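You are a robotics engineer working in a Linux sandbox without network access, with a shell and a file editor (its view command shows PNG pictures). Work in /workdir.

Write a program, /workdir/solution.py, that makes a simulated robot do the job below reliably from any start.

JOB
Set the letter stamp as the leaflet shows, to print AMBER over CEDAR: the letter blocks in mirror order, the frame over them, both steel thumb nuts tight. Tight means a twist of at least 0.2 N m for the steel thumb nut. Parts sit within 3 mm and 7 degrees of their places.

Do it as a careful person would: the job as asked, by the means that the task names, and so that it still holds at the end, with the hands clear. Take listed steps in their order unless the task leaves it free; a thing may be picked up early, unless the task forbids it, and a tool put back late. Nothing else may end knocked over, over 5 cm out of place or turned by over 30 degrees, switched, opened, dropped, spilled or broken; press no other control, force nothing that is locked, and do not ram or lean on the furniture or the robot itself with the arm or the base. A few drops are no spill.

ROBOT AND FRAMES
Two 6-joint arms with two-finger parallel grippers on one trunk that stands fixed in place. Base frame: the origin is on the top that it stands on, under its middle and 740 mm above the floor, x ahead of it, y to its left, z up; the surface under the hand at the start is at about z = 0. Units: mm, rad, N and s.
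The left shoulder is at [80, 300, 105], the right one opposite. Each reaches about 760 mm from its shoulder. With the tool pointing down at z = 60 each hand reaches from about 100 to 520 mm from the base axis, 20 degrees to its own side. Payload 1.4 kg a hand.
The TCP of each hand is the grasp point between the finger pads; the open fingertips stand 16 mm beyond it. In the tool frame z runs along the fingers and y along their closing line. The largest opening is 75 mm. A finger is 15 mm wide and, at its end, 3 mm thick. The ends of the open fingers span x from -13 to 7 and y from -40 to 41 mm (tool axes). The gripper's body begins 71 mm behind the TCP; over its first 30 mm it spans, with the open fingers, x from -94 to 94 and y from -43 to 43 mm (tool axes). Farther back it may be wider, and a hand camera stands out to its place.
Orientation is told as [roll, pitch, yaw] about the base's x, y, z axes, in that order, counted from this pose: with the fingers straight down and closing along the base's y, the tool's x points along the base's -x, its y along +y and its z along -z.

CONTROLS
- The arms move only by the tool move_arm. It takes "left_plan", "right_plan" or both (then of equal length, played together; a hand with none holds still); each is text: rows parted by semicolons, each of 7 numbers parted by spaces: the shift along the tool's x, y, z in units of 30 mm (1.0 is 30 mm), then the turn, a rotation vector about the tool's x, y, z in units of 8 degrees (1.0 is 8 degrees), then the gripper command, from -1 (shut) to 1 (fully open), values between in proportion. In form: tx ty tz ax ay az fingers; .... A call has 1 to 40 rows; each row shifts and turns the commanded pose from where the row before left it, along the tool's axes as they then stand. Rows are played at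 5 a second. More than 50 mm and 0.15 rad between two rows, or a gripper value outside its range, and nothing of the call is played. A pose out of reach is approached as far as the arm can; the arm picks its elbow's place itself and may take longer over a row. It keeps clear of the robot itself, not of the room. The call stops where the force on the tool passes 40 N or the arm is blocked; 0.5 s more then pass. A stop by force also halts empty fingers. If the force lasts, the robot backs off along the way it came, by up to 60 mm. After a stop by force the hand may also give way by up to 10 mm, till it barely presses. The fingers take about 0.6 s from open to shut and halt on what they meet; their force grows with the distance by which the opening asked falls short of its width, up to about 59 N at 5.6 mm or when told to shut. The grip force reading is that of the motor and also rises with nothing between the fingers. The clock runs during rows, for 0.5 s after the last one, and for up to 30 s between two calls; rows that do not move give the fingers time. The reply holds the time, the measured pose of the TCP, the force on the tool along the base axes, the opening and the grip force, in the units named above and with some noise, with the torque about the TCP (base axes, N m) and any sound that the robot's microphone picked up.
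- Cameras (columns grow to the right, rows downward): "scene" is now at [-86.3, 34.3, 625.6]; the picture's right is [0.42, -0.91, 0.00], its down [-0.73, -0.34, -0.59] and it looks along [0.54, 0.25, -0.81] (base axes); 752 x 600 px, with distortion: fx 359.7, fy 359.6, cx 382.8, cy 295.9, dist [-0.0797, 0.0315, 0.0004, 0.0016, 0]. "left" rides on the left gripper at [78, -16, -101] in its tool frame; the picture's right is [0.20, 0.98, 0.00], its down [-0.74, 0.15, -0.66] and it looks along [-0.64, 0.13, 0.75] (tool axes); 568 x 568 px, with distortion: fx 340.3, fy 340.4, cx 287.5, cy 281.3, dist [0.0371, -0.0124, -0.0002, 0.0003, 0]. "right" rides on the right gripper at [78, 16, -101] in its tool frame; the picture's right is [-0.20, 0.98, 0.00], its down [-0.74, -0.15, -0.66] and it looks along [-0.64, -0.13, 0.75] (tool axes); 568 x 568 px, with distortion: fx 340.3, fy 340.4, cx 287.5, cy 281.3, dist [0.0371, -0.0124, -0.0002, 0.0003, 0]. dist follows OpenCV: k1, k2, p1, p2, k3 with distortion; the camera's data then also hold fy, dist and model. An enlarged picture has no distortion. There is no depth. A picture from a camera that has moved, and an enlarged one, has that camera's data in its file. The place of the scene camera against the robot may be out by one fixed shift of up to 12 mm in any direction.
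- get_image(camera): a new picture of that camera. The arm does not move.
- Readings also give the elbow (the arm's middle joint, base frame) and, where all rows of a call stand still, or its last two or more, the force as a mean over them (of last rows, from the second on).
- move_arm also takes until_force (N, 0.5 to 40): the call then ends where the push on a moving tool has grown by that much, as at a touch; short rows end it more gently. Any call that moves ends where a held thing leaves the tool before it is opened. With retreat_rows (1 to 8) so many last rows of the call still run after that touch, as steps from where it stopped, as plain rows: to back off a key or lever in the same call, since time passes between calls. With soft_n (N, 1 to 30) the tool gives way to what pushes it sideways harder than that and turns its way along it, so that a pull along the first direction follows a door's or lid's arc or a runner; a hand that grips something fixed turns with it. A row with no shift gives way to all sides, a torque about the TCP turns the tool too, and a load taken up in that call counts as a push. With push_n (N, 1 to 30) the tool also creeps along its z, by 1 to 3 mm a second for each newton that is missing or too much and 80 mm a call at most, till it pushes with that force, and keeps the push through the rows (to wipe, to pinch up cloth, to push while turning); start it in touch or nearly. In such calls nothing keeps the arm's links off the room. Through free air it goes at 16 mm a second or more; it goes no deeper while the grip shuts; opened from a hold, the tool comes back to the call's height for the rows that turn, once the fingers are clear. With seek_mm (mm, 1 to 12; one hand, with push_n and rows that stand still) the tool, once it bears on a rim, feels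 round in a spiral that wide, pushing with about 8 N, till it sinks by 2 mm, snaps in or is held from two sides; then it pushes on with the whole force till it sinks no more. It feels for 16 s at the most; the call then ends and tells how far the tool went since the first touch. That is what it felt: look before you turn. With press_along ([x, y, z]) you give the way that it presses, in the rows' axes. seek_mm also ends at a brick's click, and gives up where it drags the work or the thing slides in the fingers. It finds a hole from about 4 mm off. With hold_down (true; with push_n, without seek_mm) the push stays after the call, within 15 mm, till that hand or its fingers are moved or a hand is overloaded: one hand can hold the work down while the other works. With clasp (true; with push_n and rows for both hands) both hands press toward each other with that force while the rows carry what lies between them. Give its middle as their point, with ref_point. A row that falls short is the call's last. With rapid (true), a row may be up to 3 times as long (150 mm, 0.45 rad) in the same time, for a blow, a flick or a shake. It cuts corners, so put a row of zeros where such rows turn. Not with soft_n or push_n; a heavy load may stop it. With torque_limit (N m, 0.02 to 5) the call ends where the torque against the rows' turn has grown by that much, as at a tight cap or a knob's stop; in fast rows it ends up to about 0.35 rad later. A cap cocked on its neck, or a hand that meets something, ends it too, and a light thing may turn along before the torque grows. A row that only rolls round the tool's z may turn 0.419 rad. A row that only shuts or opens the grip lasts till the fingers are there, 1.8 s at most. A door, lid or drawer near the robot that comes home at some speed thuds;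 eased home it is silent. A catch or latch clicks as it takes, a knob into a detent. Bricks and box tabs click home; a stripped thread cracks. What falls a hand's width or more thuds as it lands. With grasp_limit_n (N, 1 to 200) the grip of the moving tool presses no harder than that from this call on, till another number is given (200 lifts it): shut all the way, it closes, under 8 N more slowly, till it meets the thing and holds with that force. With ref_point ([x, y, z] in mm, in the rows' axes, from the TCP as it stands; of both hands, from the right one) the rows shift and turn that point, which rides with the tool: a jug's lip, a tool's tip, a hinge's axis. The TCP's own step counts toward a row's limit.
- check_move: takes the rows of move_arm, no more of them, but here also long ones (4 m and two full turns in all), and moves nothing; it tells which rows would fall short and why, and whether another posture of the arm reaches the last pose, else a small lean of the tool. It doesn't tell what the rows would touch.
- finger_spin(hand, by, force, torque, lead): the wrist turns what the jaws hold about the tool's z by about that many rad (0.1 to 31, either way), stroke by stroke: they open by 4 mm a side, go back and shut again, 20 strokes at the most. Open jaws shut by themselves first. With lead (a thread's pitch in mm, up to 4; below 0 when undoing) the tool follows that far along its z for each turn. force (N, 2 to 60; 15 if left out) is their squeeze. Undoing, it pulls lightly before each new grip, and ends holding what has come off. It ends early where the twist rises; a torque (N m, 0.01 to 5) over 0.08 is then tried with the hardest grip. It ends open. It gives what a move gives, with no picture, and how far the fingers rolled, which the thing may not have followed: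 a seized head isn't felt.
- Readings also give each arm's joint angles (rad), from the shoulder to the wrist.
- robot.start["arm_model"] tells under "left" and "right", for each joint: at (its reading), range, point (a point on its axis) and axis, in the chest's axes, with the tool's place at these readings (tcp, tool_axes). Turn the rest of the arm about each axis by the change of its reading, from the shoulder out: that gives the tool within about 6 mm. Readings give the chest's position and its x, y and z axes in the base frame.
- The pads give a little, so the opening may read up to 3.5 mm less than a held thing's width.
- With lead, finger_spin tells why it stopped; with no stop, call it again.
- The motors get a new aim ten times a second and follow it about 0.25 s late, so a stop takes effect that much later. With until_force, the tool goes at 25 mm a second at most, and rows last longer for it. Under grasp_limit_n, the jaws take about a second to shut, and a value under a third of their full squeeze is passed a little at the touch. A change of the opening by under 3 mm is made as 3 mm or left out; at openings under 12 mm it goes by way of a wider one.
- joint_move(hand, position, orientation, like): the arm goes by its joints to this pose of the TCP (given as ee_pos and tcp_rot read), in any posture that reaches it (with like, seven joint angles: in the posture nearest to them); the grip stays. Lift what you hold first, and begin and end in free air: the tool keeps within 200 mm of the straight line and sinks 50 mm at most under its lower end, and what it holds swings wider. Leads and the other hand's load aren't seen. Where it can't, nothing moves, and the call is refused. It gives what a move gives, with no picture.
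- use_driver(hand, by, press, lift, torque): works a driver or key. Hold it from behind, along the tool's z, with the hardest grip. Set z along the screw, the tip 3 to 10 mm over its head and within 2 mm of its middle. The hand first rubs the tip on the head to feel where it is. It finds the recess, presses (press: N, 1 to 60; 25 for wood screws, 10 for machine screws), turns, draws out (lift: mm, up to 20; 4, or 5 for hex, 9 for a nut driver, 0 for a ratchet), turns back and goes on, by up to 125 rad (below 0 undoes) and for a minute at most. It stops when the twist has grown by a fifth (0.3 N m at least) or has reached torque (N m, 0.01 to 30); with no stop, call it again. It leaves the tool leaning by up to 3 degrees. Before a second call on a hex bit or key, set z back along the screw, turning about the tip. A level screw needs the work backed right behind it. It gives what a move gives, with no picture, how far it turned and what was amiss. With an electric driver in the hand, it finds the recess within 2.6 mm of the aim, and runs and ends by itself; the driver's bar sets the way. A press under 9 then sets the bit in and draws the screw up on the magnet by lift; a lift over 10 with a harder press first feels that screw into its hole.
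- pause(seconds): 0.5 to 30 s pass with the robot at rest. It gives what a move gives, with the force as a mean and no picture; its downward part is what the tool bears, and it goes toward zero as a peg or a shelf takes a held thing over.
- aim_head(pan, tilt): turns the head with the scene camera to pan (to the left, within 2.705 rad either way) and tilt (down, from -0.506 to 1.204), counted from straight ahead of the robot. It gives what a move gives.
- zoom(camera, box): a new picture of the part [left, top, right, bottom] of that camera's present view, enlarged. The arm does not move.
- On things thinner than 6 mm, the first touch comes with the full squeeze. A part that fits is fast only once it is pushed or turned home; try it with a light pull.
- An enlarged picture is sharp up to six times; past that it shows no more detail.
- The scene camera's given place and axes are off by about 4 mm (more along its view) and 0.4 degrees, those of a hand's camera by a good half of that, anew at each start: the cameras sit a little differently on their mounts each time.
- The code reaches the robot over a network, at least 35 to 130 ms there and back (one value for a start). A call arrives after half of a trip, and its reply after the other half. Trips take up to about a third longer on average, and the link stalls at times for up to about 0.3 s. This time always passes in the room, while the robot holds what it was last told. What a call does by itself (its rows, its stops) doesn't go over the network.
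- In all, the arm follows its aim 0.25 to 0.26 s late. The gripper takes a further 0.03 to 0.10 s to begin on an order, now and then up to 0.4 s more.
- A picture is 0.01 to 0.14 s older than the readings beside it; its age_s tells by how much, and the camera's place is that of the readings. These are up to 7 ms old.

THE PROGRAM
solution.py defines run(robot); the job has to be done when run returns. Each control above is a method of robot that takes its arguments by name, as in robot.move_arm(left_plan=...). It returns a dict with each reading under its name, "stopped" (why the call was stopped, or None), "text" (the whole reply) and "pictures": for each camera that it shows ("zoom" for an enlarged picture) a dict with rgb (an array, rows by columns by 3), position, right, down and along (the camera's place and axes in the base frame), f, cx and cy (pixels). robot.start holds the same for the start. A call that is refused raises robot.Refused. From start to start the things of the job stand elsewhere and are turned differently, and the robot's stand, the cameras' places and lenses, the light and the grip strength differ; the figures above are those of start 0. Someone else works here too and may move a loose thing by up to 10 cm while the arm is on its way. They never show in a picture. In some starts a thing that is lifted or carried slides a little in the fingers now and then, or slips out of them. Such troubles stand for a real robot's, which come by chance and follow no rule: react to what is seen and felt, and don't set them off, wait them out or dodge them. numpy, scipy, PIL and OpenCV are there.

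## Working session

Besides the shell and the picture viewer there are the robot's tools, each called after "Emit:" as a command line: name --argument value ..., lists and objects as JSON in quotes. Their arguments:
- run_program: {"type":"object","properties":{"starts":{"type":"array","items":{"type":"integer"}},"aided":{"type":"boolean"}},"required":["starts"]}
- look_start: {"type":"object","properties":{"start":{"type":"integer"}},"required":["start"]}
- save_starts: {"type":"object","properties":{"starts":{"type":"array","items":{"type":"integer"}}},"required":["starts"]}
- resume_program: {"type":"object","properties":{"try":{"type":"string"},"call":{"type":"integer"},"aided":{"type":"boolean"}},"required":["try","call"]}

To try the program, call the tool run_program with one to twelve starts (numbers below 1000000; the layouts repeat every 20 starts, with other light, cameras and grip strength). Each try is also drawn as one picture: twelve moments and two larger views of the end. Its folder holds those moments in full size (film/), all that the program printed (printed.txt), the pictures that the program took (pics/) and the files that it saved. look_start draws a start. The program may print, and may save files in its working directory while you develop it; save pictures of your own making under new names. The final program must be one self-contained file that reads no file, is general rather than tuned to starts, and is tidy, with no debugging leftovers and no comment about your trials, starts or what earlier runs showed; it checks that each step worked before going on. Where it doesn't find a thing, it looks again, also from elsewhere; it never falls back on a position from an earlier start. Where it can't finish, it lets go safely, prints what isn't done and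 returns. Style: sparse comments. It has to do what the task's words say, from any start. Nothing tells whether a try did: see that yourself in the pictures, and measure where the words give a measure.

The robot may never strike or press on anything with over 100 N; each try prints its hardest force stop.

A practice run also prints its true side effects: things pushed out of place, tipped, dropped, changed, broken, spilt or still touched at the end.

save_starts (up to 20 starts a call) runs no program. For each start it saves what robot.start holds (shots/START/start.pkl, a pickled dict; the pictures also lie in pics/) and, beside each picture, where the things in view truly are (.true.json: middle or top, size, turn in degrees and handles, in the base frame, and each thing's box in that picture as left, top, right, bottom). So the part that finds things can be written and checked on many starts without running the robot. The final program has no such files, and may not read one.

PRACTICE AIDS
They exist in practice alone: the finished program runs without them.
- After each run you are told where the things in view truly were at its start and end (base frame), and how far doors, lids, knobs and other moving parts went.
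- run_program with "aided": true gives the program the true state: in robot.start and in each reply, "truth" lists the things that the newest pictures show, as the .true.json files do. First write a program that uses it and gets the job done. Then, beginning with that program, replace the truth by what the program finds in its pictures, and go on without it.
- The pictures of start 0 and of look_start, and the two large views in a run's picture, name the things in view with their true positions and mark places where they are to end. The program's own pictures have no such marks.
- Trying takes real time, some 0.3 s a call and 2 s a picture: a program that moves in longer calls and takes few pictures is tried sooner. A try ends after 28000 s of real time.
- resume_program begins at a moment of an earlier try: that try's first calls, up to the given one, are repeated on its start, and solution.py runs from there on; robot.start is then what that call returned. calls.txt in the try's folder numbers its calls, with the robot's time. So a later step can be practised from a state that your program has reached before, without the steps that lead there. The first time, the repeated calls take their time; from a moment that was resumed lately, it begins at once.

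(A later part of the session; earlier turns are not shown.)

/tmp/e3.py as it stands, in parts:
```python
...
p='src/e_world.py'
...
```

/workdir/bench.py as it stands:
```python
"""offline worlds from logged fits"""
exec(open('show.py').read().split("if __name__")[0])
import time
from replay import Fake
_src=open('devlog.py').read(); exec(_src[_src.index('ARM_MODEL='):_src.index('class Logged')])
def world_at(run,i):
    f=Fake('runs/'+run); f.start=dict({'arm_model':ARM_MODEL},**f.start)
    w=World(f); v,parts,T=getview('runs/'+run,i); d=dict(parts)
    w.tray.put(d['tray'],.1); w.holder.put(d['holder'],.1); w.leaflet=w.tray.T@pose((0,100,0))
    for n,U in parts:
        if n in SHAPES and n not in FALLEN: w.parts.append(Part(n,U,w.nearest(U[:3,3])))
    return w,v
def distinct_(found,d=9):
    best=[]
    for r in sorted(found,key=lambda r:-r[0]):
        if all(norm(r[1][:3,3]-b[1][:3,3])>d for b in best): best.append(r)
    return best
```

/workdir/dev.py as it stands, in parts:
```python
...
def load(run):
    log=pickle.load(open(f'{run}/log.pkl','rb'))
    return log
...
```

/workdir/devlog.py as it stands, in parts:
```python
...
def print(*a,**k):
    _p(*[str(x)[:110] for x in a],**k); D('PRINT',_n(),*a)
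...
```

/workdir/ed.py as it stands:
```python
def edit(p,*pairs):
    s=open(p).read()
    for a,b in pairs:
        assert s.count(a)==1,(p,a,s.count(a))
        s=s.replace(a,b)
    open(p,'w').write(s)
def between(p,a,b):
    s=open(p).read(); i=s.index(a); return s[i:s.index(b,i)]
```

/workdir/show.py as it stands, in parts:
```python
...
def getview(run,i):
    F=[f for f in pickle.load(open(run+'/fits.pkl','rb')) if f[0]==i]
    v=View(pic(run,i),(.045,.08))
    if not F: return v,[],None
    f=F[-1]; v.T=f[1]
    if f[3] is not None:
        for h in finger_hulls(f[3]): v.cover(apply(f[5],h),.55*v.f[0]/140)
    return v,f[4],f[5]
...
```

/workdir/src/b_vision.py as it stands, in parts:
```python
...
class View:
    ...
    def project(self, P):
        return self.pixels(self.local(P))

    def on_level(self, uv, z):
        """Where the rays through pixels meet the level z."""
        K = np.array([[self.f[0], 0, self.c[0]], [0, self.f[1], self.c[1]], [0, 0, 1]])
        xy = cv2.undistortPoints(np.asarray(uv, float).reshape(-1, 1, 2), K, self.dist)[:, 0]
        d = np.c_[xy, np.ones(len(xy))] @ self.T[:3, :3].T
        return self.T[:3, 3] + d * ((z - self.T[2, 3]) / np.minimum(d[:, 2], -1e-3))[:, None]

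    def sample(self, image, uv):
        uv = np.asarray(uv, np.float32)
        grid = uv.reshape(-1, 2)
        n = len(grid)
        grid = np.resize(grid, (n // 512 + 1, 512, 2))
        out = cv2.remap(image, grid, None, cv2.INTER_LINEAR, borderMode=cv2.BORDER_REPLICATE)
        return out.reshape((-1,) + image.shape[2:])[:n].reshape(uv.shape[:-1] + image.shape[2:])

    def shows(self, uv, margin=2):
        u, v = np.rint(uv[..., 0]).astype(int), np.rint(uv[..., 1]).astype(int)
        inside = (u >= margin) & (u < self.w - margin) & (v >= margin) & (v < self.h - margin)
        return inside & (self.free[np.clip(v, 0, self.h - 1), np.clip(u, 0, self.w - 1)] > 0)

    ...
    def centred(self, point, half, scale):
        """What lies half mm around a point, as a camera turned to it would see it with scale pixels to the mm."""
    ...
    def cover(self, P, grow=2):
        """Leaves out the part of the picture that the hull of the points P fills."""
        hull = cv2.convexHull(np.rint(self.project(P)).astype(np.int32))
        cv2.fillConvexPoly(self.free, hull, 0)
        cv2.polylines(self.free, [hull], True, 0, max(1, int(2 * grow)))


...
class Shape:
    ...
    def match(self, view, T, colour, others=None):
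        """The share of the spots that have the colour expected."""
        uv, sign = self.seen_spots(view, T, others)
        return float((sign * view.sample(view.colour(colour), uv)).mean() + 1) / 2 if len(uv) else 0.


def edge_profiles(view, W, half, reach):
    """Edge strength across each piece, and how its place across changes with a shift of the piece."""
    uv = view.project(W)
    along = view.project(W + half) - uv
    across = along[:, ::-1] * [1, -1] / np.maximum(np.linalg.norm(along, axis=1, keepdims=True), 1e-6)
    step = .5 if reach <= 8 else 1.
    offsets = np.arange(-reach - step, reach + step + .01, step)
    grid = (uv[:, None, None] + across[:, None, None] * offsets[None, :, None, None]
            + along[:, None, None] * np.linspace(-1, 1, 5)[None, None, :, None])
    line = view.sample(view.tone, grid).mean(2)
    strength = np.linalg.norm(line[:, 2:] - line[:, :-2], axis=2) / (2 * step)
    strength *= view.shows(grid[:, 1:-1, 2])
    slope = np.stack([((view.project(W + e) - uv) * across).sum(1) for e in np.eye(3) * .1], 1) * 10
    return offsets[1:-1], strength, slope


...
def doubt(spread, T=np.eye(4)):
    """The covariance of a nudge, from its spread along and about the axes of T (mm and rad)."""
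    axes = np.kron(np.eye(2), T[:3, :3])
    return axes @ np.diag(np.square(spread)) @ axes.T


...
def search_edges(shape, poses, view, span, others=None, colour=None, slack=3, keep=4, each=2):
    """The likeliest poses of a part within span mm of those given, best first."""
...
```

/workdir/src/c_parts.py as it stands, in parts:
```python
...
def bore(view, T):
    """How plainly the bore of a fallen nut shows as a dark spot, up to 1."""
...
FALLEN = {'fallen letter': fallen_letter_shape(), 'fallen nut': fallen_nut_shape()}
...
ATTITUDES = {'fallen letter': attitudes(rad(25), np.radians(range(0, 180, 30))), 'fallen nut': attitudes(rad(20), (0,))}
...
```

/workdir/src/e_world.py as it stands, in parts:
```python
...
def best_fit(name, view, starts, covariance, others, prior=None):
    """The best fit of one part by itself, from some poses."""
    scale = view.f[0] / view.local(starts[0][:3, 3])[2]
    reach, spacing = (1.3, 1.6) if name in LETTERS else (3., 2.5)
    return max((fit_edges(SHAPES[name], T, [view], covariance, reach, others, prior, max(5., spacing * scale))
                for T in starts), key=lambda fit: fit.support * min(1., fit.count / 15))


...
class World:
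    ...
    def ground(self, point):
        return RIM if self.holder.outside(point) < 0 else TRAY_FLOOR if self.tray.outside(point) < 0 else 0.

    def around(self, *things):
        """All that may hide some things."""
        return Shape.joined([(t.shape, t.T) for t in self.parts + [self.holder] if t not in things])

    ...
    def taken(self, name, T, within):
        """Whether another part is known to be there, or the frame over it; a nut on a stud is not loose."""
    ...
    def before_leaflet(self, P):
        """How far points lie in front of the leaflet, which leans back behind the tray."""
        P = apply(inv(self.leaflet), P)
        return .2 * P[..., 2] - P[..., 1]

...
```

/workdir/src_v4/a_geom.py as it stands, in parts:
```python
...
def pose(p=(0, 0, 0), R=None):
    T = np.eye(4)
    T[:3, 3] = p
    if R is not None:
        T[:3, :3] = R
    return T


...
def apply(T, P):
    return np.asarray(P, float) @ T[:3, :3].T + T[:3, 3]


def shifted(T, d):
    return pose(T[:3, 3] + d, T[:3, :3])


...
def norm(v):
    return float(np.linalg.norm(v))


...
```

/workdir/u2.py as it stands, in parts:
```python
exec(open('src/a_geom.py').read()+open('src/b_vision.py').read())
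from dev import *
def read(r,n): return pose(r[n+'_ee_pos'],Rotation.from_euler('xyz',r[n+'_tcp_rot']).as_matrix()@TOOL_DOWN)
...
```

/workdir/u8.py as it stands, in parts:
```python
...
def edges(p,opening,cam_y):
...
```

View /tmp/a.png

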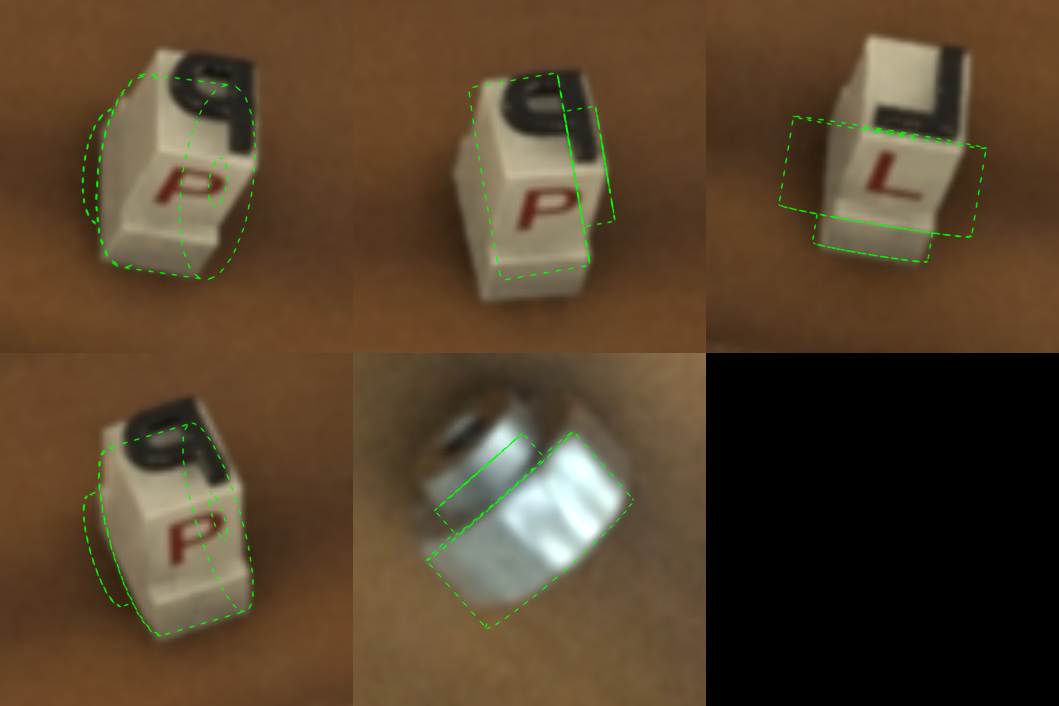

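```bash
cd /workdir && cat > /tmp/e7.py <<'EOF'
from ed import *
edit('src/b_vision.py',
('''

def edge_profiles(''','''
    def stands_out(self, view, T):
        """How much more the picture differs from the ground just inside the silhouette than just outside, up to 1."""
        hull = cv2.convexHull(view.project(apply(T, self.edges.reshape(-1, 3))).astype(np.float32))[:, 0]
        hull = np.r_[hull, hull[:1]]
        way = np.r_[0, np.linalg.norm(np.diff(hull, axis=0), axis=1).cumsum()]
        ring = np.stack([np.interp(np.linspace(0, way[-1], 48, False), way, side) for side in hull.T], 1)
        uv = ring.mean(0) + (ring - ring.mean(0)) * np.array([.6, .85, 1.15, 1.35])[:, None, None]
        tone, shown = view.sample(view.tone, uv), view.shows(uv)
        if min(shown[:2].mean(), shown[2:].mean()) < .4:
            return 0.
        d = tone - np.median(tone[2:][shown[2:]], axis=0)
        light = d.mean(2)
        tint = np.linalg.norm(d - light[..., None], axis=2)
        differs = np.clip(np.max([tint / .1, light / .2, -light / .5], 0) - .6, 0, 1)
        return float(differs[:2][shown[:2]].mean() - differs[2:][shown[2:]].mean())


def edge_profiles('''))
EOF
./py /tmp/e7.py; cat > /tmp/z18.py <<'EOF'
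exec(open('bench.py').read())
name='fallen nut'; shape=FALLEN[name]; res=[]
side=lambda x,y:((x,y),90)
jobs=[('030_start37',12,11,((392,-213),180)),('030_start37',50,49,((401,-218),180)),('030_start37',69,69,((406,-220),180))]
jobs+=[('030_start37',e,i,side(391,-146)) for e,i in ((101,100),(101,101),(119,118),(119,119),(133,132),(133,133),(147,146),(222,222),(224,224),(179,179))]
jobs+=[('033_start37',e,i,side(398,-220)) for e,i in ((71,67),(71,71),(84,83),(88,88),(90,90))]+[('033_start37',e,i,side(367,-202)) for e,i in ((132,128),(148,144),(164,160),(209,209),(132,132))]
jobs+=[('028_start28',131,109,((379,37),39)),('028_start28',131,116,None),('028_start20',137,129,None),('028_start7',150,136,None),('028_start7',150,149,None),('028_start13',138,132,None)]
for run,e,i,true in jobs[int(sys.argv[1])::2]:
    w,_=world_at(run,e); view=getview('runs/'+run,i)[0]; eye=view.T[:3,3]; hand=eye[2]<400
    w.parts=[p for p in w.parts if p.name!='nut' or p.T[2,3]>20]
    middle=np.r_[true[0],18] if hand else view.on_level((view.w/2,view.h/2),20)[0]; half=18 if hand else 95
    others=w.around(); near=view.centred(middle,half+25,1.5); cov=doubt((2,2,.5,.2,.2,.2))
    for other in w.parts:
        if other.name!='frame': near.cover(apply(other.T, other.shape.edges.reshape(-1, 3) * .8 + (0, 0, 2)), 0)
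    def placed(T):
        ray=(T[:3,3]-eye)/norm(T[:3,3]-eye); return shifted(T,ray*(w.ground(T[:3,3])-apply(T,shape.edges)[...,2].min())/ray[2])
    def fitted(T):
        f=best_fit(name,view,[T],cov,others)
        if f.support>.55: f=best_fit(name,view,[f.T],cov,others)
        free=near.shows(near.project(apply(f.T,shape.spots[:,:3]))).mean(); o=shape.stands_out(near,f.T)
        return (f.support+o,f.T,(f.support,f.count,shape.match(view,f.T,'steel',others),bore(view,f.T),free,o))
    found=[];tried=[]
    for T in map(placed,search_edges(shape,[pose(middle,R) for R in ATTITUDES[name]],near,half,None,'steel',2,300,4)):
        if sum(norm(T[:3,3]-p)<8 for p in tried)<7 and w.before_leaflet(T[:3,3])>12 and not w.taken(name,T,9):
            tried.append(T[:3,3]); found.append(fitted(T))
    for s,T,_ in distinct_(found,10)[:2]: found+=[fitted(placed(pose(T[:3,3],R))) for R in ATTITUDES[name]]
    res.append((run,i,true,found))
pickle.dump(res,open('/tmp/d%s.pkl'%sys.argv[1],'wb'))
EOF
./py /tmp/z18.py 0 & ./py /tmp/z18.py 1; wait
cat > /tmp/z7.py <<'EOF'
import sys,pickle,numpy as np,math
res=pickle.load(open('/tmp/d0.pkl','rb'))+pickle.load(open('/tmp/d1.pkl','rb'))
score=eval(sys.argv[1])
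for run,i,true,found in sorted(res,key=lambda r:r[:2]):
    ok=[x for x in found if true and np.linalg.norm(x[1][:2,3]-true[0])<16]; ph=[x for x in found if not any(x is y for y in ok)]; line=''
    for tag,c in (('ok',ok),('PH',ph)):
        if c:
            x=max(c,key=lambda x:score(*x[2])); line+=' | %s %.2f'%(tag,score(*x[2]))
            if tag=='ok' or score(*x[2])>float(sys.argv[2]): line+=' s%.2f n%d m%.2f b%.1f f%.1f o%.2f t%.0f h%.0f'%(*x[2],math.degrees(math.acos(np.clip(x[1][2,2],-1,1))),math.degrees(math.atan2(x[1][1,2],x[1][0,2])))
    print(run[1:3]+run[9:],i,true and true[1],line)
EOF
./py /tmp/z7.py "lambda s,n,m,b,f,o:(s+.5*o+.25*(m+b)+.002*n+.2*f-.75)*(n>40)" .9
```

```text
2813 132 None  | PH 0.98 s0.76 n76 m1.00 b0.8 f1.0 o0.33 t45 h-2
2820 129 None  | PH 1.15 s0.78 n91 m1.00 b0.8 f1.0 o0.58 t123 h-180
2828 109 39  | ok 1.51 s0.97 n78 m0.94 b1.0 f1.0 o0.91 t37 h-119 | PH 1.44 s0.95 n74 m0.88 b1.0 f1.0 o0.83 t2 h-44
2828 116 None  | PH 0.99 s0.78 n72 m1.00 b0.8 f1.0 o0.33 t128 h-160
287 136 None  | PH 0.94 s0.84 n85 m1.00 b0.8 f1.0 o0.06 t78 h1
287 149 None  | PH 1.04 s0.82 n88 m1.00 b0.8 f1.0 o0.28 t114 h71
3037 11 180  | ok 1.37 s0.80 n110 m0.87 b1.0 f1.0 o0.88 t178 h167 | PH 0.64
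3037 49 180  | ok 1.43 s0.86 n107 m0.85 b1.0 f1.0 o0.88 t177 h153 | PH 0.56
3037 69 180  | ok 1.21 s0.66 n94 m0.99 b1.0 f1.0 o0.83 t156 h65 | PH 0.65
3037 100 90  | ok 1.20 s0.86 n96 m0.65 b0.7 f1.0 o0.74 t91 h-61 | PH 0.57
3037 101 90  | PH 0.87
3037 118 90  | ok 1.27 s0.86 n99 m0.64 b1.0 f1.0 o0.71 t90 h-63 | PH 0.62
3037 119 90  | PH 0.86
3037 132 90  | ok 1.25 s0.83 n92 m0.71 b1.0 f1.0 o0.71 t92 h-62 | PH 0.60
3037 133 90  | PH 0.89
3037 146 90  | ok 1.31 s0.88 n96 m0.65 b1.0 f1.0 o0.76 t92 h-61 | PH 0.68
3037 179 90  | ok 1.14 s0.81 n61 m0.93 b0.8 f1.0 o0.64 t115 h-110 | PH 0.70
3037 222 90  | ok 1.42 s0.96 n61 m1.00 b0.8 f1.0 o0.89 t96 h-60 | PH 0.79
3037 224 90  | ok 1.34 s0.85 n71 m1.00 b0.8 f1.0 o0.89 t98 h-56 | PH 0.77
3337 67 90  | ok 1.09 s0.78 n80 m0.63 b0.8 f1.0 o0.69 t104 h80 | PH 0.64
3337 71 90  | PH 0.82
3337 83 90  | ok 1.20 s0.87 n71 m0.76 b0.8 f1.0 o0.69 t101 h80 | PH 0.62
3337 88 90  | ok 1.25 s0.78 n83 m0.94 b1.0 f1.0 o0.73 t91 h82 | PH 0.53
3337 90 90  | ok 1.24 s0.78 n75 m0.99 b0.8 f1.0 o0.83 t91 h84 | PH 0.48
3337 128 90  | ok 1.10 s0.86 n80 m0.54 b0.6 f1.0 o0.65 t92 h123 | PH 0.81
3337 132 90  | PH 0.88
3337 144 90  | ok 1.21 s0.89 n79 m0.58 b0.9 f1.0 o0.68 t91 h123 | PH 0.64
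3337 160 90  | ok 1.02 s0.81 n77 m0.50 b0.6 f1.0 o0.64 t92 h124 | PH 0.55
3337 209 90  | PH 0.91 s0.83 n59 m1.00 b0.8 f0.7 o0.24 t90 h59
```

```bash
cd /workdir && wc -l src/*.py && cat build.sh && cat src/a_geom.py src/b_vision.py
```

```text
   145 src/a_geom.py
   351 src/b_vision.py
   232 src/c_parts.py
   261 src/d_hand.py
   531 src/e_world.py
   169 src/f_plan.py
   446 src/g_job.py
  2135 total
#!/bin/sh
cd /workdir; cat src/*.py > solution.py
if [ "$1" != final ]; then cat devlog.py "$@" >> solution.py; fi
python -c "import ast;ast.parse(open('solution.py').read())"
"""Sets a letter stamp to print AMBER over CEDAR: letter blocks, locking frame, two thumb nuts."""
import cmath
import collections
import itertools
import math

import cv2
import numpy as np
from scipy.spatial.transform import Rotation

rad, deg = math.radians, math.degrees
UP = np.array([0., 0., 1.])
TOOL_DOWN = np.diag([-1., 1., -1.])


# ---------------------------------------------------------------- poses

def pose(p=(0, 0, 0), R=None):
    T = np.eye(4)
    T[:3, 3] = p
    if R is not None:
        T[:3, :3] = R
    return T


def turn(v):
    return cv2.Rodrigues(np.asarray(v, float))[0]


def turn_vector(R):
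    return Rotation.from_matrix(R[:3, :3]).as_rotvec()


def flat(x, y, z, yaw):
    return pose((x, y, z), turn((0, 0, yaw)))


def hand_down(x, y, z, yaw):
    return pose((x, y, z), turn((0, 0, yaw)) @ TOOL_DOWN)


def inv(T):
    return pose(-T[:3, :3].T @ T[:3, 3], T[:3, :3].T)


def apply(T, P):
    return np.asarray(P, float) @ T[:3, :3].T + T[:3, 3]


def shifted(T, d):
    return pose(T[:3, 3] + d, T[:3, :3])


def nudged(T, d):
    """T shifted by d[:3] and turned about its own origin by d[3:], in the outer axes."""
    return pose(T[:3, 3] + d[:3], turn(d[3:]) @ T[:3, :3])


def gap(A, B):
    """The nudge that takes B to A."""
    return np.r_[A[:3, 3] - B[:3, 3], turn_vector(A[:3, :3] @ B[:3, :3].T)]


def yaw_of(T):
    return math.atan2(T[1, 0], T[0, 0])


def hand_yaw(T):
    return math.atan2(-T[0, 1], T[1, 1])


def tilt_of(T):
    return math.acos(min(1., max(-1., T[2, 2])))


def wrap(a, period=2 * math.pi):
    return (a + period / 2) % period - period / 2


def norm(v):
    return float(np.linalg.norm(v))


def steps(half, step):
    n = int(half / step + .5)
    return np.arange(-n, n + 1) * step


class Chain:
    """Kinematics of one arm."""

    def __init__(self, model, chest):
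        self.used = [i for i, a in enumerate(model['axis']) if norm(a) > .5]
        self.zero = np.array(model['at'])[self.used]
        self.range = np.array(model['range'])[self.used]
        self.point = apply(chest, np.array(model['point'])[self.used])
        self.axis = np.array(model['axis'])[self.used] @ chest[:3, :3].T
        self.axis /= np.linalg.norm(self.axis, axis=1, keepdims=True)
        axes = Rotation.from_matrix(np.array(model['tool_axes']).T).as_matrix()
        self.tool = chest @ pose(model['tcp'], axes)
        self.across = np.cross(self.axis[5], self.axis[4])
        self.wrist = apply(inv(self.tool), self.point[5] + self.axis[5] * ((self.point[4] - self.point[5]) @ self.axis[5]))

    def forward(self, q):
        """The tool's pose and its Jacobian."""
        T, points, axes = np.eye(4), [], []
        for angle, p, a in zip(q - self.zero, self.point, self.axis):
            points.append(apply(T, p))
            axes.append(T[:3, :3] @ a)
            R = turn(a * angle)
            T = T @ pose(p - R @ p, R)
        T = T @ self.tool
        axes = np.array(axes)
        return T, np.vstack([np.cross(axes, T[:3, 3] - np.array(points)).T, axes.T])

    def solve(self, T):
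        """Joint angles for a pose, elbow up, and how far the tightest joint is from its limit (below 0: too far)."""
        pitch_axis, yaw_axis, roll_axis = self.axis[[1, 4, 5]]
        ahead = np.array([pitch_axis[1], -pitch_axis[0], 0])
        wrist = apply(T, self.wrist) - self.point[0]
        bearing = wrap(math.atan2(wrist[1], wrist[0]) - math.atan2(ahead[1], ahead[0]))
        R = turn(-bearing * UP) @ T[:3, :3] @ self.tool[:3, :3].T
        yaw = math.asin(np.clip(pitch_axis @ roll_axis, -1, 1)) - math.asin(np.clip(pitch_axis @ R @ roll_axis, -1, 1))
        yawed = turn(yaw_axis * yaw)

        def planar(v):
            return complex(v @ ahead, -v[2])

        pitch = cmath.phase(planar(R @ roll_axis) / planar(yawed @ roll_axis))
        roll = (turn(pitch_axis * pitch) @ yawed).T @ R @ yaw_axis
        roll = math.atan2(roll @ self.across, roll @ yaw_axis)
        upper, fore = planar(self.point[2] - self.point[1]), planar(self.point[3] - self.point[2])
        reach = (complex(math.hypot(wrist[0], wrist[1]), -wrist[2]) - planar(self.point[1] - self.point[0])
                 - planar(apply(self.tool, self.wrist) - self.point[3]) * cmath.exp(1j * pitch))
        bend = (abs(reach) ** 2 - abs(upper) ** 2 - abs(fore) ** 2) / (2 * abs(upper) * abs(fore))
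        elbow = math.acos(np.clip(bend, -1, 1)) - cmath.phase(fore / upper)
        shoulder = cmath.phase(reach / (upper + fore * cmath.exp(1j * elbow)))
        q = self.zero + (bearing * self.axis[0, 2], shoulder, elbow, pitch - shoulder - elbow, yaw, roll)
        return q, float(min(np.minimum(q - self.range[:, 0], self.range[:, 1] - q).min(), 3 * (.97 - abs(bend))))

    def nearest(self, T):
        """T, or a pose near it if a joint would pass its limit."""
        q = self.solve(T)[0]
        within = np.clip(q, self.range[:, 0] + .012, self.range[:, 1] - .012)
        return nudged(T, self.forward(q)[1] @ (within - q)) if 0 < norm(within - q) < .2 else T


# ---------------------------------------------------------------- pictures and edge fitting

class View:
    """One picture with its camera."""

    def __init__(self, pic, cast=(0, 0), blur=.7):
        axes = np.array([pic['right'], pic['down'], pic['along']], float).T
        self.T = self.given = pose(pic['position'], Rotation.from_matrix(axes).as_matrix())
        self.f = np.array([pic['f'], pic.get('fy', pic['f'])])
        self.c = np.array([pic['cx'], pic['cy']])
        self.dist = np.array(pic['dist'], float) if pic.get('dist') is not None else np.zeros(5)
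        self.rgb = cv2.GaussianBlur(np.asarray(pic['rgb'], np.float32)[..., :3], (0, 0), blur)
        self.tone = np.log(self.rgb + 25)
        self.grey = self.tone.mean(2)
        self.h, self.w = self.rgb.shape[:2]
        self.free = np.ones((self.h, self.w), np.uint8)
        self.maps, self.lens, self.cast = {}, 'wide', cast

    def balance(self, region=np.s_[:, :]):
        """Takes the camera's colour cast from a region that is mostly grey."""
        self.cast = np.median(-np.diff(np.log(self.rgb[region].reshape(-1, 3) + 8)), axis=0)
        return self.cast

    def colour(self, name):
        """A map from -1 to 1 of how much each pixel looks like some material."""
        if name not in self.maps:
            tone = np.log(self.rgb + 8)
            a, b = np.moveaxis(-np.diff(tone) - np.float32(self.cast), 2, 0)
            margins = {'brass': (b - .45, .6 * b - a), 'red': (a - .3, a - b - .25),
                       'wood': (a - .17, b - .1, a - .55 * b, 2.2 * b - a),
                       'steel': (.24 - abs(a), .3 - abs(b)),
                       'cream': (.17 - a, .4 - b, (self.grey - np.median(self.grey) - .05) / 4)}[name]
            self.maps[name] = np.clip(np.min(margins, 0) / .06, -1, 1)
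        return self.maps[name]

    def local(self, P):
        return (np.asarray(P, float) - self.T[:3, 3]) @ self.T[:3, :3]

    def pixels(self, C):
        z = np.maximum(C[..., 2], 1.)
        x, y = np.clip(C[..., 0] / z, -1.8, 1.8), np.clip(C[..., 1] / z, -1.8, 1.8)
        k1, k2, p1, p2, _ = self.dist
        r2 = x * x + y * y
        s = 1 + (k1 + k2 * np.minimum(r2, 2.)) * np.minimum(r2, 2.)
        return np.stack([x * s + 2 * p1 * x * y + p2 * (r2 + 2 * x * x),
                         y * s + p1 * (r2 + 2 * y * y) + 2 * p2 * x * y], -1) * self.f + self.c

    def project(self, P):
        return self.pixels(self.local(P))

    def on_level(self, uv, z):
        """Where the rays through pixels meet the level z."""
        K = np.array([[self.f[0], 0, self.c[0]], [0, self.f[1], self.c[1]], [0, 0, 1]])
        xy = cv2.undistortPoints(np.asarray(uv, float).reshape(-1, 1, 2), K, self.dist)[:, 0]
        d = np.c_[xy, np.ones(len(xy))] @ self.T[:3, :3].T
        return self.T[:3, 3] + d * ((z - self.T[2, 3]) / np.minimum(d[:, 2], -1e-3))[:, None]

    def sample(self, image, uv):
        uv = np.asarray(uv, np.float32)
        grid = uv.reshape(-1, 2)
        n = len(grid)
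        grid = np.resize(grid, (n // 512 + 1, 512, 2))
        out = cv2.remap(image, grid, None, cv2.INTER_LINEAR, borderMode=cv2.BORDER_REPLICATE)
        return out.reshape((-1,) + image.shape[2:])[:n].reshape(uv.shape[:-1] + image.shape[2:])

    def shows(self, uv, margin=2):
        u, v = np.rint(uv[..., 0]).astype(int), np.rint(uv[..., 1]).astype(int)
        inside = (u >= margin) & (u < self.w - margin) & (v >= margin) & (v < self.h - margin)
        return inside & (self.free[np.clip(v, 0, self.h - 1), np.clip(u, 0, self.w - 1)] > 0)

    def plan(self, middle, half, scale):
        """The level of a point, half mm around it, as seen from straight above with scale pixels to the mm."""
        n, height = int(half * scale), 1e5
        X, Y = np.meshgrid(np.arange(-n, n + 1) / scale, np.arange(n, -n - 1, -1) / scale)
        uv = self.project(middle + np.stack([X, Y, 0 * X], -1))
        plan = View(dict(rgb=self.sample(self.rgb, uv), position=middle + height * UP, f=scale * height, cx=n, cy=n,
                         right=(1, 0, 0), down=(0, -1, 0), along=-UP), self.cast, .3)
        plan.free = self.shows(uv).astype(np.uint8)
        return plan

    def centred(self, point, half, scale):
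        """What lies half mm around a point, as a camera turned to it would see it with scale pixels to the mm."""
        n, eye = int(half * scale), self.T[:3, 3]
        along = (point - eye) / norm(point - eye)
        R = turn(np.cross(self.T[:3, 2], along) / np.sinc(math.acos(min(1., self.T[:3, 2] @ along)) / math.pi)) @ self.T[:3, :3]
        X, Y = np.meshgrid(*[np.arange(-n, n + 1) / scale] * 2)
        uv = self.project(point + X[..., None] * R[:, 0] + Y[..., None] * R[:, 1])
        view = View(dict(rgb=self.sample(self.rgb, uv), position=eye, f=scale * norm(point - eye), cx=n, cy=n,
                         right=R[:, 0], down=R[:, 1], along=R[:, 2]), self.cast, .3)
        view.free = self.shows(uv).astype(np.uint8)
        return view

    def cover(self, P, grow=2):
        """Leaves out the part of the picture that the hull of the points P fills."""
        hull = cv2.convexHull(np.rint(self.project(P)).astype(np.int32))
        cv2.fillConvexPoly(self.free, hull, 0)
        cv2.polylines(self.free, [hull], True, 0, max(1, int(2 * grow)))


def box_corners(lo, hi):
    return np.array([[x, y, z] for x in (lo[0], hi[0]) for y in (lo[1], hi[1]) for z in (lo[2], hi[2])], float)


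def loop(points):
    return [(points[i - 1], points[i]) for i in range(len(points))]


def rectangle(x, y, half_x, half_y, z):
    return loop([(x - half_x, y - half_y, z), (x + half_x, y - half_y, z),
                 (x + half_x, y + half_y, z), (x - half_x, y + half_y, z)])


def circle(x, y, r, z, n=16):
    r *= 1 / math.cos(math.pi / n)
    return loop([(x + r * math.cos(a), y + r * math.sin(a), z) for a in np.arange(n) * 2 * math.pi / n])


def uprights(half_x, half_y, z0, z1):
    return [((x, y, z0), (x, y, z1)) for x in (-half_x, half_x) for y in (-half_y, half_y)]


def grid(xs, ys, z, sign):
    return [(x, y, z, sign) for x in xs for y in ys]


class Shape:
    """A part as straight edges, upright cylinders (x, y, r, z0, z1), boxes that hide things, and spots
    (x, y, z, sign) that do or don't have the colour of what it stands on."""

    def __init__(self, edges=(), boxes=(), posts=(), spots=(), frames=None):
        self.edges = np.array(edges, float).reshape(-1, 2, 3)
        self.boxes = np.array(boxes, float).reshape(-1, 2, 3)
        self.posts = np.array(posts, float).reshape(-1, 5)
        self.spots = np.array(spots, float).reshape(-1, 4)
        self.frames = np.array([np.eye(4)] * len(self.boxes) if frames is None else frames).reshape(-1, 4, 4)
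        self.rough, self.top = self, self.edges[..., 2].max(initial=0)

    @staticmethod
    def joined(members):
        edges, boxes, posts, spots, frames = [], [], [], [], []
        for shape, T in ((shape.rough, T) for shape, T in members):
            edges += list(apply(T, shape.edges))
            boxes += list(shape.boxes)
            frames += list(shape.frames @ inv(T))
            spots += [(*apply(T, s[:3]), s[3]) for s in shape.spots]
            for x, y, r, z0, z1 in shape.posts:
                a, b = apply(T, [(x, y, z0), (x, y, z1)])
                if b[2] - a[2] > .9 * (z1 - z0):
                    posts.append((a[0], a[1], r, a[2], b[2]))
        return Shape(edges, boxes, posts, spots, frames)

    def hides(self, P, eye):
        """Which of the points P are hidden from the eye."""
        both = np.vstack([P, eye]) @ self.frames[:, :3, :3].transpose(0, 2, 1) + self.frames[:, None, :3, 3]
        P, d = both[:, :-1], both[:, -1:] - both[:, :-1]
        d = np.where(np.abs(d) < 1e-9, 1e-9, d)
        a, b = (self.boxes[:, :1] + .05 - P) / d, (self.boxes[:, 1:] - .05 - P) / d
        near, far = np.minimum(a, b).max(2), np.maximum(a, b).min(2)
        return ((far > np.maximum(near, 0)) & (near < 1)).any(0)

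    def distance(self, P):
        """How near the points P come to the boxes."""
        P = P @ self.frames[:, :3, :3].transpose(0, 2, 1) + self.frames[:, None, :3, 3]
        return np.linalg.norm(P - np.clip(P, self.boxes[:, :1], self.boxes[:, 1:]), axis=2).min(initial=99)

    def outline(self, eye):
        edges = [self.edges]
        for x, y, r, z0, z1 in self.posts:
            toward = math.atan2(eye[1] - y, eye[0] - x)
            spread = math.acos(min(1., r / max(r, math.hypot(eye[0] - x, eye[1] - y))))
            arc = [(x + r * math.cos(a), y + r * math.sin(a)) for a in toward + np.linspace(-spread, spread, 9)]
            edges.append([((*p, z0), (*p, z1)) for p in (arc[0], arc[-1])])
            edges.append([((*a, z0), (*b, z0)) for a, b in zip(arc, arc[1:])])
        return np.concatenate(edges)

    def visible(self, P, view, T, others):
        W, eye = apply(T, P), view.T[:3, 3]
        keep = view.shows(view.project(W), 4) & (view.local(W)[:, 2] > 20)
        keep[keep] = ~self.hides(P[keep], apply(inv(T), eye))
        if others is not None:
            keep[keep] = ~others.hides(W[keep], eye)
        return keep

    def marks(self, view, T, others=None, spacing=12):
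        """Short visible pieces of the edges: their middles and half-lengths, in the part's axes."""
        edges = self.outline(apply(inv(T), view.T[:3, 3]))
        ends = view.project(apply(T, edges))
        length = np.linalg.norm(ends[:, 1] - ends[:, 0], axis=1)
        count = np.clip(np.rint(length / spacing), 1, 60).astype(int) * (length > 3)
        which = np.repeat(np.arange(len(edges)), count)
        step = (edges[which, 1] - edges[which, 0]) / count[which, None]
        rank = np.arange(len(which)) - np.repeat(np.cumsum(count) - count, count)
        P = edges[which, 0] + step * (rank + .5)[:, None]
        keep = self.visible(P, view, T, others)
        return P[keep], step[keep] * .4

    def seen_spots(self, view, T, others=None):
        spots = self.spots[self.visible(self.spots[:, :3], view, T, others)]
        return view.project(apply(T, spots[:, :3])), spots[:, 3]

    def match(self, view, T, colour, others=None):
        """The share of the spots that have the colour expected."""
        uv, sign = self.seen_spots(view, T, others)
        return float((sign * view.sample(view.colour(colour), uv)).mean() + 1) / 2 if len(uv) else 0.

    def stands_out(self, view, T):
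        """How much more the picture differs from the ground just inside the silhouette than just outside, up to 1."""
        hull = cv2.convexHull(view.project(apply(T, self.edges.reshape(-1, 3))).astype(np.float32))[:, 0]
        hull = np.r_[hull, hull[:1]]
        way = np.r_[0, np.linalg.norm(np.diff(hull, axis=0), axis=1).cumsum()]
        ring = np.stack([np.interp(np.linspace(0, way[-1], 48, False), way, side) for side in hull.T], 1)
        uv = ring.mean(0) + (ring - ring.mean(0)) * np.array([.6, .85, 1.15, 1.35])[:, None, None]
        tone, shown = view.sample(view.tone, uv), view.shows(uv)
        if min(shown[:2].mean(), shown[2:].mean()) < .4:
            return 0.
        d = tone - np.median(tone[2:][shown[2:]], axis=0)
        light = d.mean(2)
        tint = np.linalg.norm(d - light[..., None], axis=2)
        differs = np.clip(np.max([tint / .1, light / .2, -light / .5], 0) - .6, 0, 1)
        return float(differs[:2][shown[:2]].mean() - differs[2:][shown[2:]].mean())


def edge_profiles(view, W, half, reach):
    """Edge strength across each piece, and how its place across changes with a shift of the piece."""
    uv = view.project(W)
    along = view.project(W + half) - uv
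    across = along[:, ::-1] * [1, -1] / np.maximum(np.linalg.norm(along, axis=1, keepdims=True), 1e-6)
    step = .5 if reach <= 8 else 1.
    offsets = np.arange(-reach - step, reach + step + .01, step)
    grid = (uv[:, None, None] + across[:, None, None] * offsets[None, :, None, None]
            + along[:, None, None] * np.linspace(-1, 1, 5)[None, None, :, None])
    line = view.sample(view.tone, grid).mean(2)
    strength = np.linalg.norm(line[:, 2:] - line[:, :-2], axis=2) / (2 * step)
    strength *= view.shows(grid[:, 1:-1, 2])
    slope = np.stack([((view.project(W + e) - uv) * across).sum(1) for e in np.eye(3) * .1], 1) * 10
    return offsets[1:-1], strength, slope


def edge_peaks(offsets, strength):
    """The few strongest edges on each profile: places and weights."""
    a, b, c = strength[:, :-2], strength[:, 1:-1], strength[:, 2:]
    height = np.where((b > a) & (b >= c) & (a > 0) & (c > 0), b, 0)
    place = offsets[1:-1] + (offsets[1] - offsets[0]) * .5 * (a - c) / np.minimum(a - 2 * b + c, -1e-9)
    best = np.argsort(-height, axis=1)[:, :6]
    height, place = np.take_along_axis(height, best, 1), np.take_along_axis(place, best, 1)
    weight = height ** 2 / (height ** 2 + .03 ** 2) * np.sqrt(height / (height[:, :1] + 1e-9))
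    return np.where(height > 0, place, 0), weight


class Fit:
    def __init__(self, T, support, count, information):
        self.T, self.support, self.count, self.information, self.pull = T, support, count, information, None


def doubt(spread, T=np.eye(4)):
    """The covariance of a nudge, from its spread along and about the axes of T (mm and rad)."""
    axes = np.kron(np.eye(2), T[:3, :3])
    return axes @ np.diag(np.square(spread)) @ axes.T


def fit_edges(shape, T, views, covariance, reach, others=None, prior=None, spacing=12):
    """Moves a part from the pose T till its edges lie on those in the pictures, searching reach mm wide."""
    prior = T if prior is None else prior
    stiffness = np.linalg.inv(covariance)
    support, count, H = 0., 0, np.zeros((6, 6))
    for width in (reach, reach * .55, reach * .3, reach * .15, 0):
        rows, places, weights, widths = [], [], [], []
        for view in views:
            P, half = shape.marks(view, T, others, spacing)
            if len(P) < 3:
                continue
            W = apply(T, P)
            pixels = max(3., min(60., width * view.f[0] / np.median(view.local(W)[:, 2])))
            offsets, strength, slope = edge_profiles(view, W, half @ T[:3, :3].T, math.ceil(pixels) + 1)
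            place, weight = edge_peaks(offsets, strength)
            rows.append(np.c_[slope, np.cross(W - T[:3, 3], slope)])
            places.append(place)
            weights.append(weight)
            widths.append(np.full(len(P), pixels))
        if not rows:
            return Fit(T, 0., 0, H)
        J, place, weight, widths = (np.concatenate(a) for a in (rows, places, weights, widths))
        start, d = gap(T, prior), np.zeros(6)
        for scale in (.55, .5, .45, .4, .35, .3, .3, .3):
            sigma = widths * scale
            miss = place - (J @ d)[:, None]
            vote = weight * np.exp(-.5 * (miss / sigma[:, None]) ** 2)
            total = vote.sum(1)
            trust = total / (total + .15) / sigma ** 2 / 4
            H = (J * trust[:, None]).T @ J
            pull = J.T @ (trust * (vote * miss).sum(1) / (total + 1e-9))
            d += np.linalg.solve(H + stiffness, pull - stiffness @ (start + d))
        T = nudged(T, d)
        support, count = float(np.minimum(vote.max(1) * 2, 1).mean()), len(J)
    return Fit(T, support, count, H)


def edge_maps(view, slack):
    """For eight directions: how much of an edge lies within some pixels, above the local average."""
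    if slack not in view.maps:
        tone = cv2.GaussianBlur(view.tone, (0, 0), .8)
        gx, gy = (cv2.Sobel(tone, cv2.CV_32F, *o, scale=1 / 8) for o in ((1, 0), (0, 1)))
        xx, xy, yy = (gx * gx).sum(2), (gx * gy).sum(2), (gy * gy).sum(2)
        clear = cv2.erode(view.free, np.ones((3, 3), np.uint8))
        disc = cv2.getStructuringElement(cv2.MORPH_ELLIPSE, (2 * slack + 1,) * 2)
        view.maps[slack] = []
        for a in np.arange(8) * math.pi / 8:
            c, s = math.cos(a), math.sin(a)
            power = xx * c * c + 2 * xy * c * s + yy * s * s
            edge = power / (power + .025 ** 2) * (power / (xx + yy + 1e-12)) ** 4 * clear
            edge = cv2.blur(cv2.dilate(edge, disc), (slack + 1, slack + 1))
            view.maps[slack].append((edge - .7 * cv2.blur(edge, (41, 41))) * view.free)
    return view.maps[slack]


def variants(T, yaws, lifts=(0,)):
    return [nudged(T, np.array([0, 0, lift, 0, 0, yaw])) for yaw in yaws for lift in lifts]


def search_edges(shape, poses, view, span, others=None, colour=None, slack=3, keep=4, each=2):
    """The likeliest poses of a part within span mm of those given, best first."""
    maps, found = list(edge_maps(view, slack)), []
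    if colour:
        maps.append(cv2.blur(view.colour(colour), (5, 5)) * view.free)
    n = max(2, int(min(220, span * view.f[0] / max(50., view.local(poses[0][:3, 3])[2]))))
    maps = [cv2.copyMakeBorder(m, n, n, n, n, cv2.BORDER_CONSTANT, value=0) for m in maps]
    for U in poses:
        P, half = shape.marks(view, U, others, 9)
        if len(P) < 8:
            continue
        uv = view.project(apply(U, P))
        along = view.project(apply(U, P + half)) - uv
        kind = np.rint(np.arctan2(along[:, 0], -along[:, 1]) / (math.pi / 8)).astype(int) % 8
        terms = [(maps[k], p, 1 / len(P)) for p, k in zip(uv, kind)]
        if colour:
            spots, signs = shape.seen_spots(view, U, others)
            terms += [(maps[8], p, .4 * sign / len(signs)) for p, sign in zip(spots, signs)]
        score = np.zeros((2 * n + 1, 2 * n + 1), np.float32)
        for image, p, weight in terms:
            u, v = np.rint(p).astype(int)
            score = cv2.scaleAdd(image[v:v + 2 * n + 1, u:u + 2 * n + 1], weight, score)
        middle, eye = uv.mean(0), view.T[:3, 3]
        for _ in range(each):
            _, best, _, (u, v) = cv2.minMaxLoc(score)
            cv2.circle(score, (u, v), 4 * slack, -1e3, -1)
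            a, b = (np.r_[(m - view.c) / view.f, 1] for m in (middle, middle + (u - n, v - n)))
            R = turn(view.T[:3, :3] @ np.cross(a, b) / norm(a) / norm(b))
            found.append((best, pose(eye + R @ (U[:3, 3] - eye), R @ U[:3, :3])))
    return [T for _, T in sorted(found, key=lambda f: -f[0])[:keep]]
```

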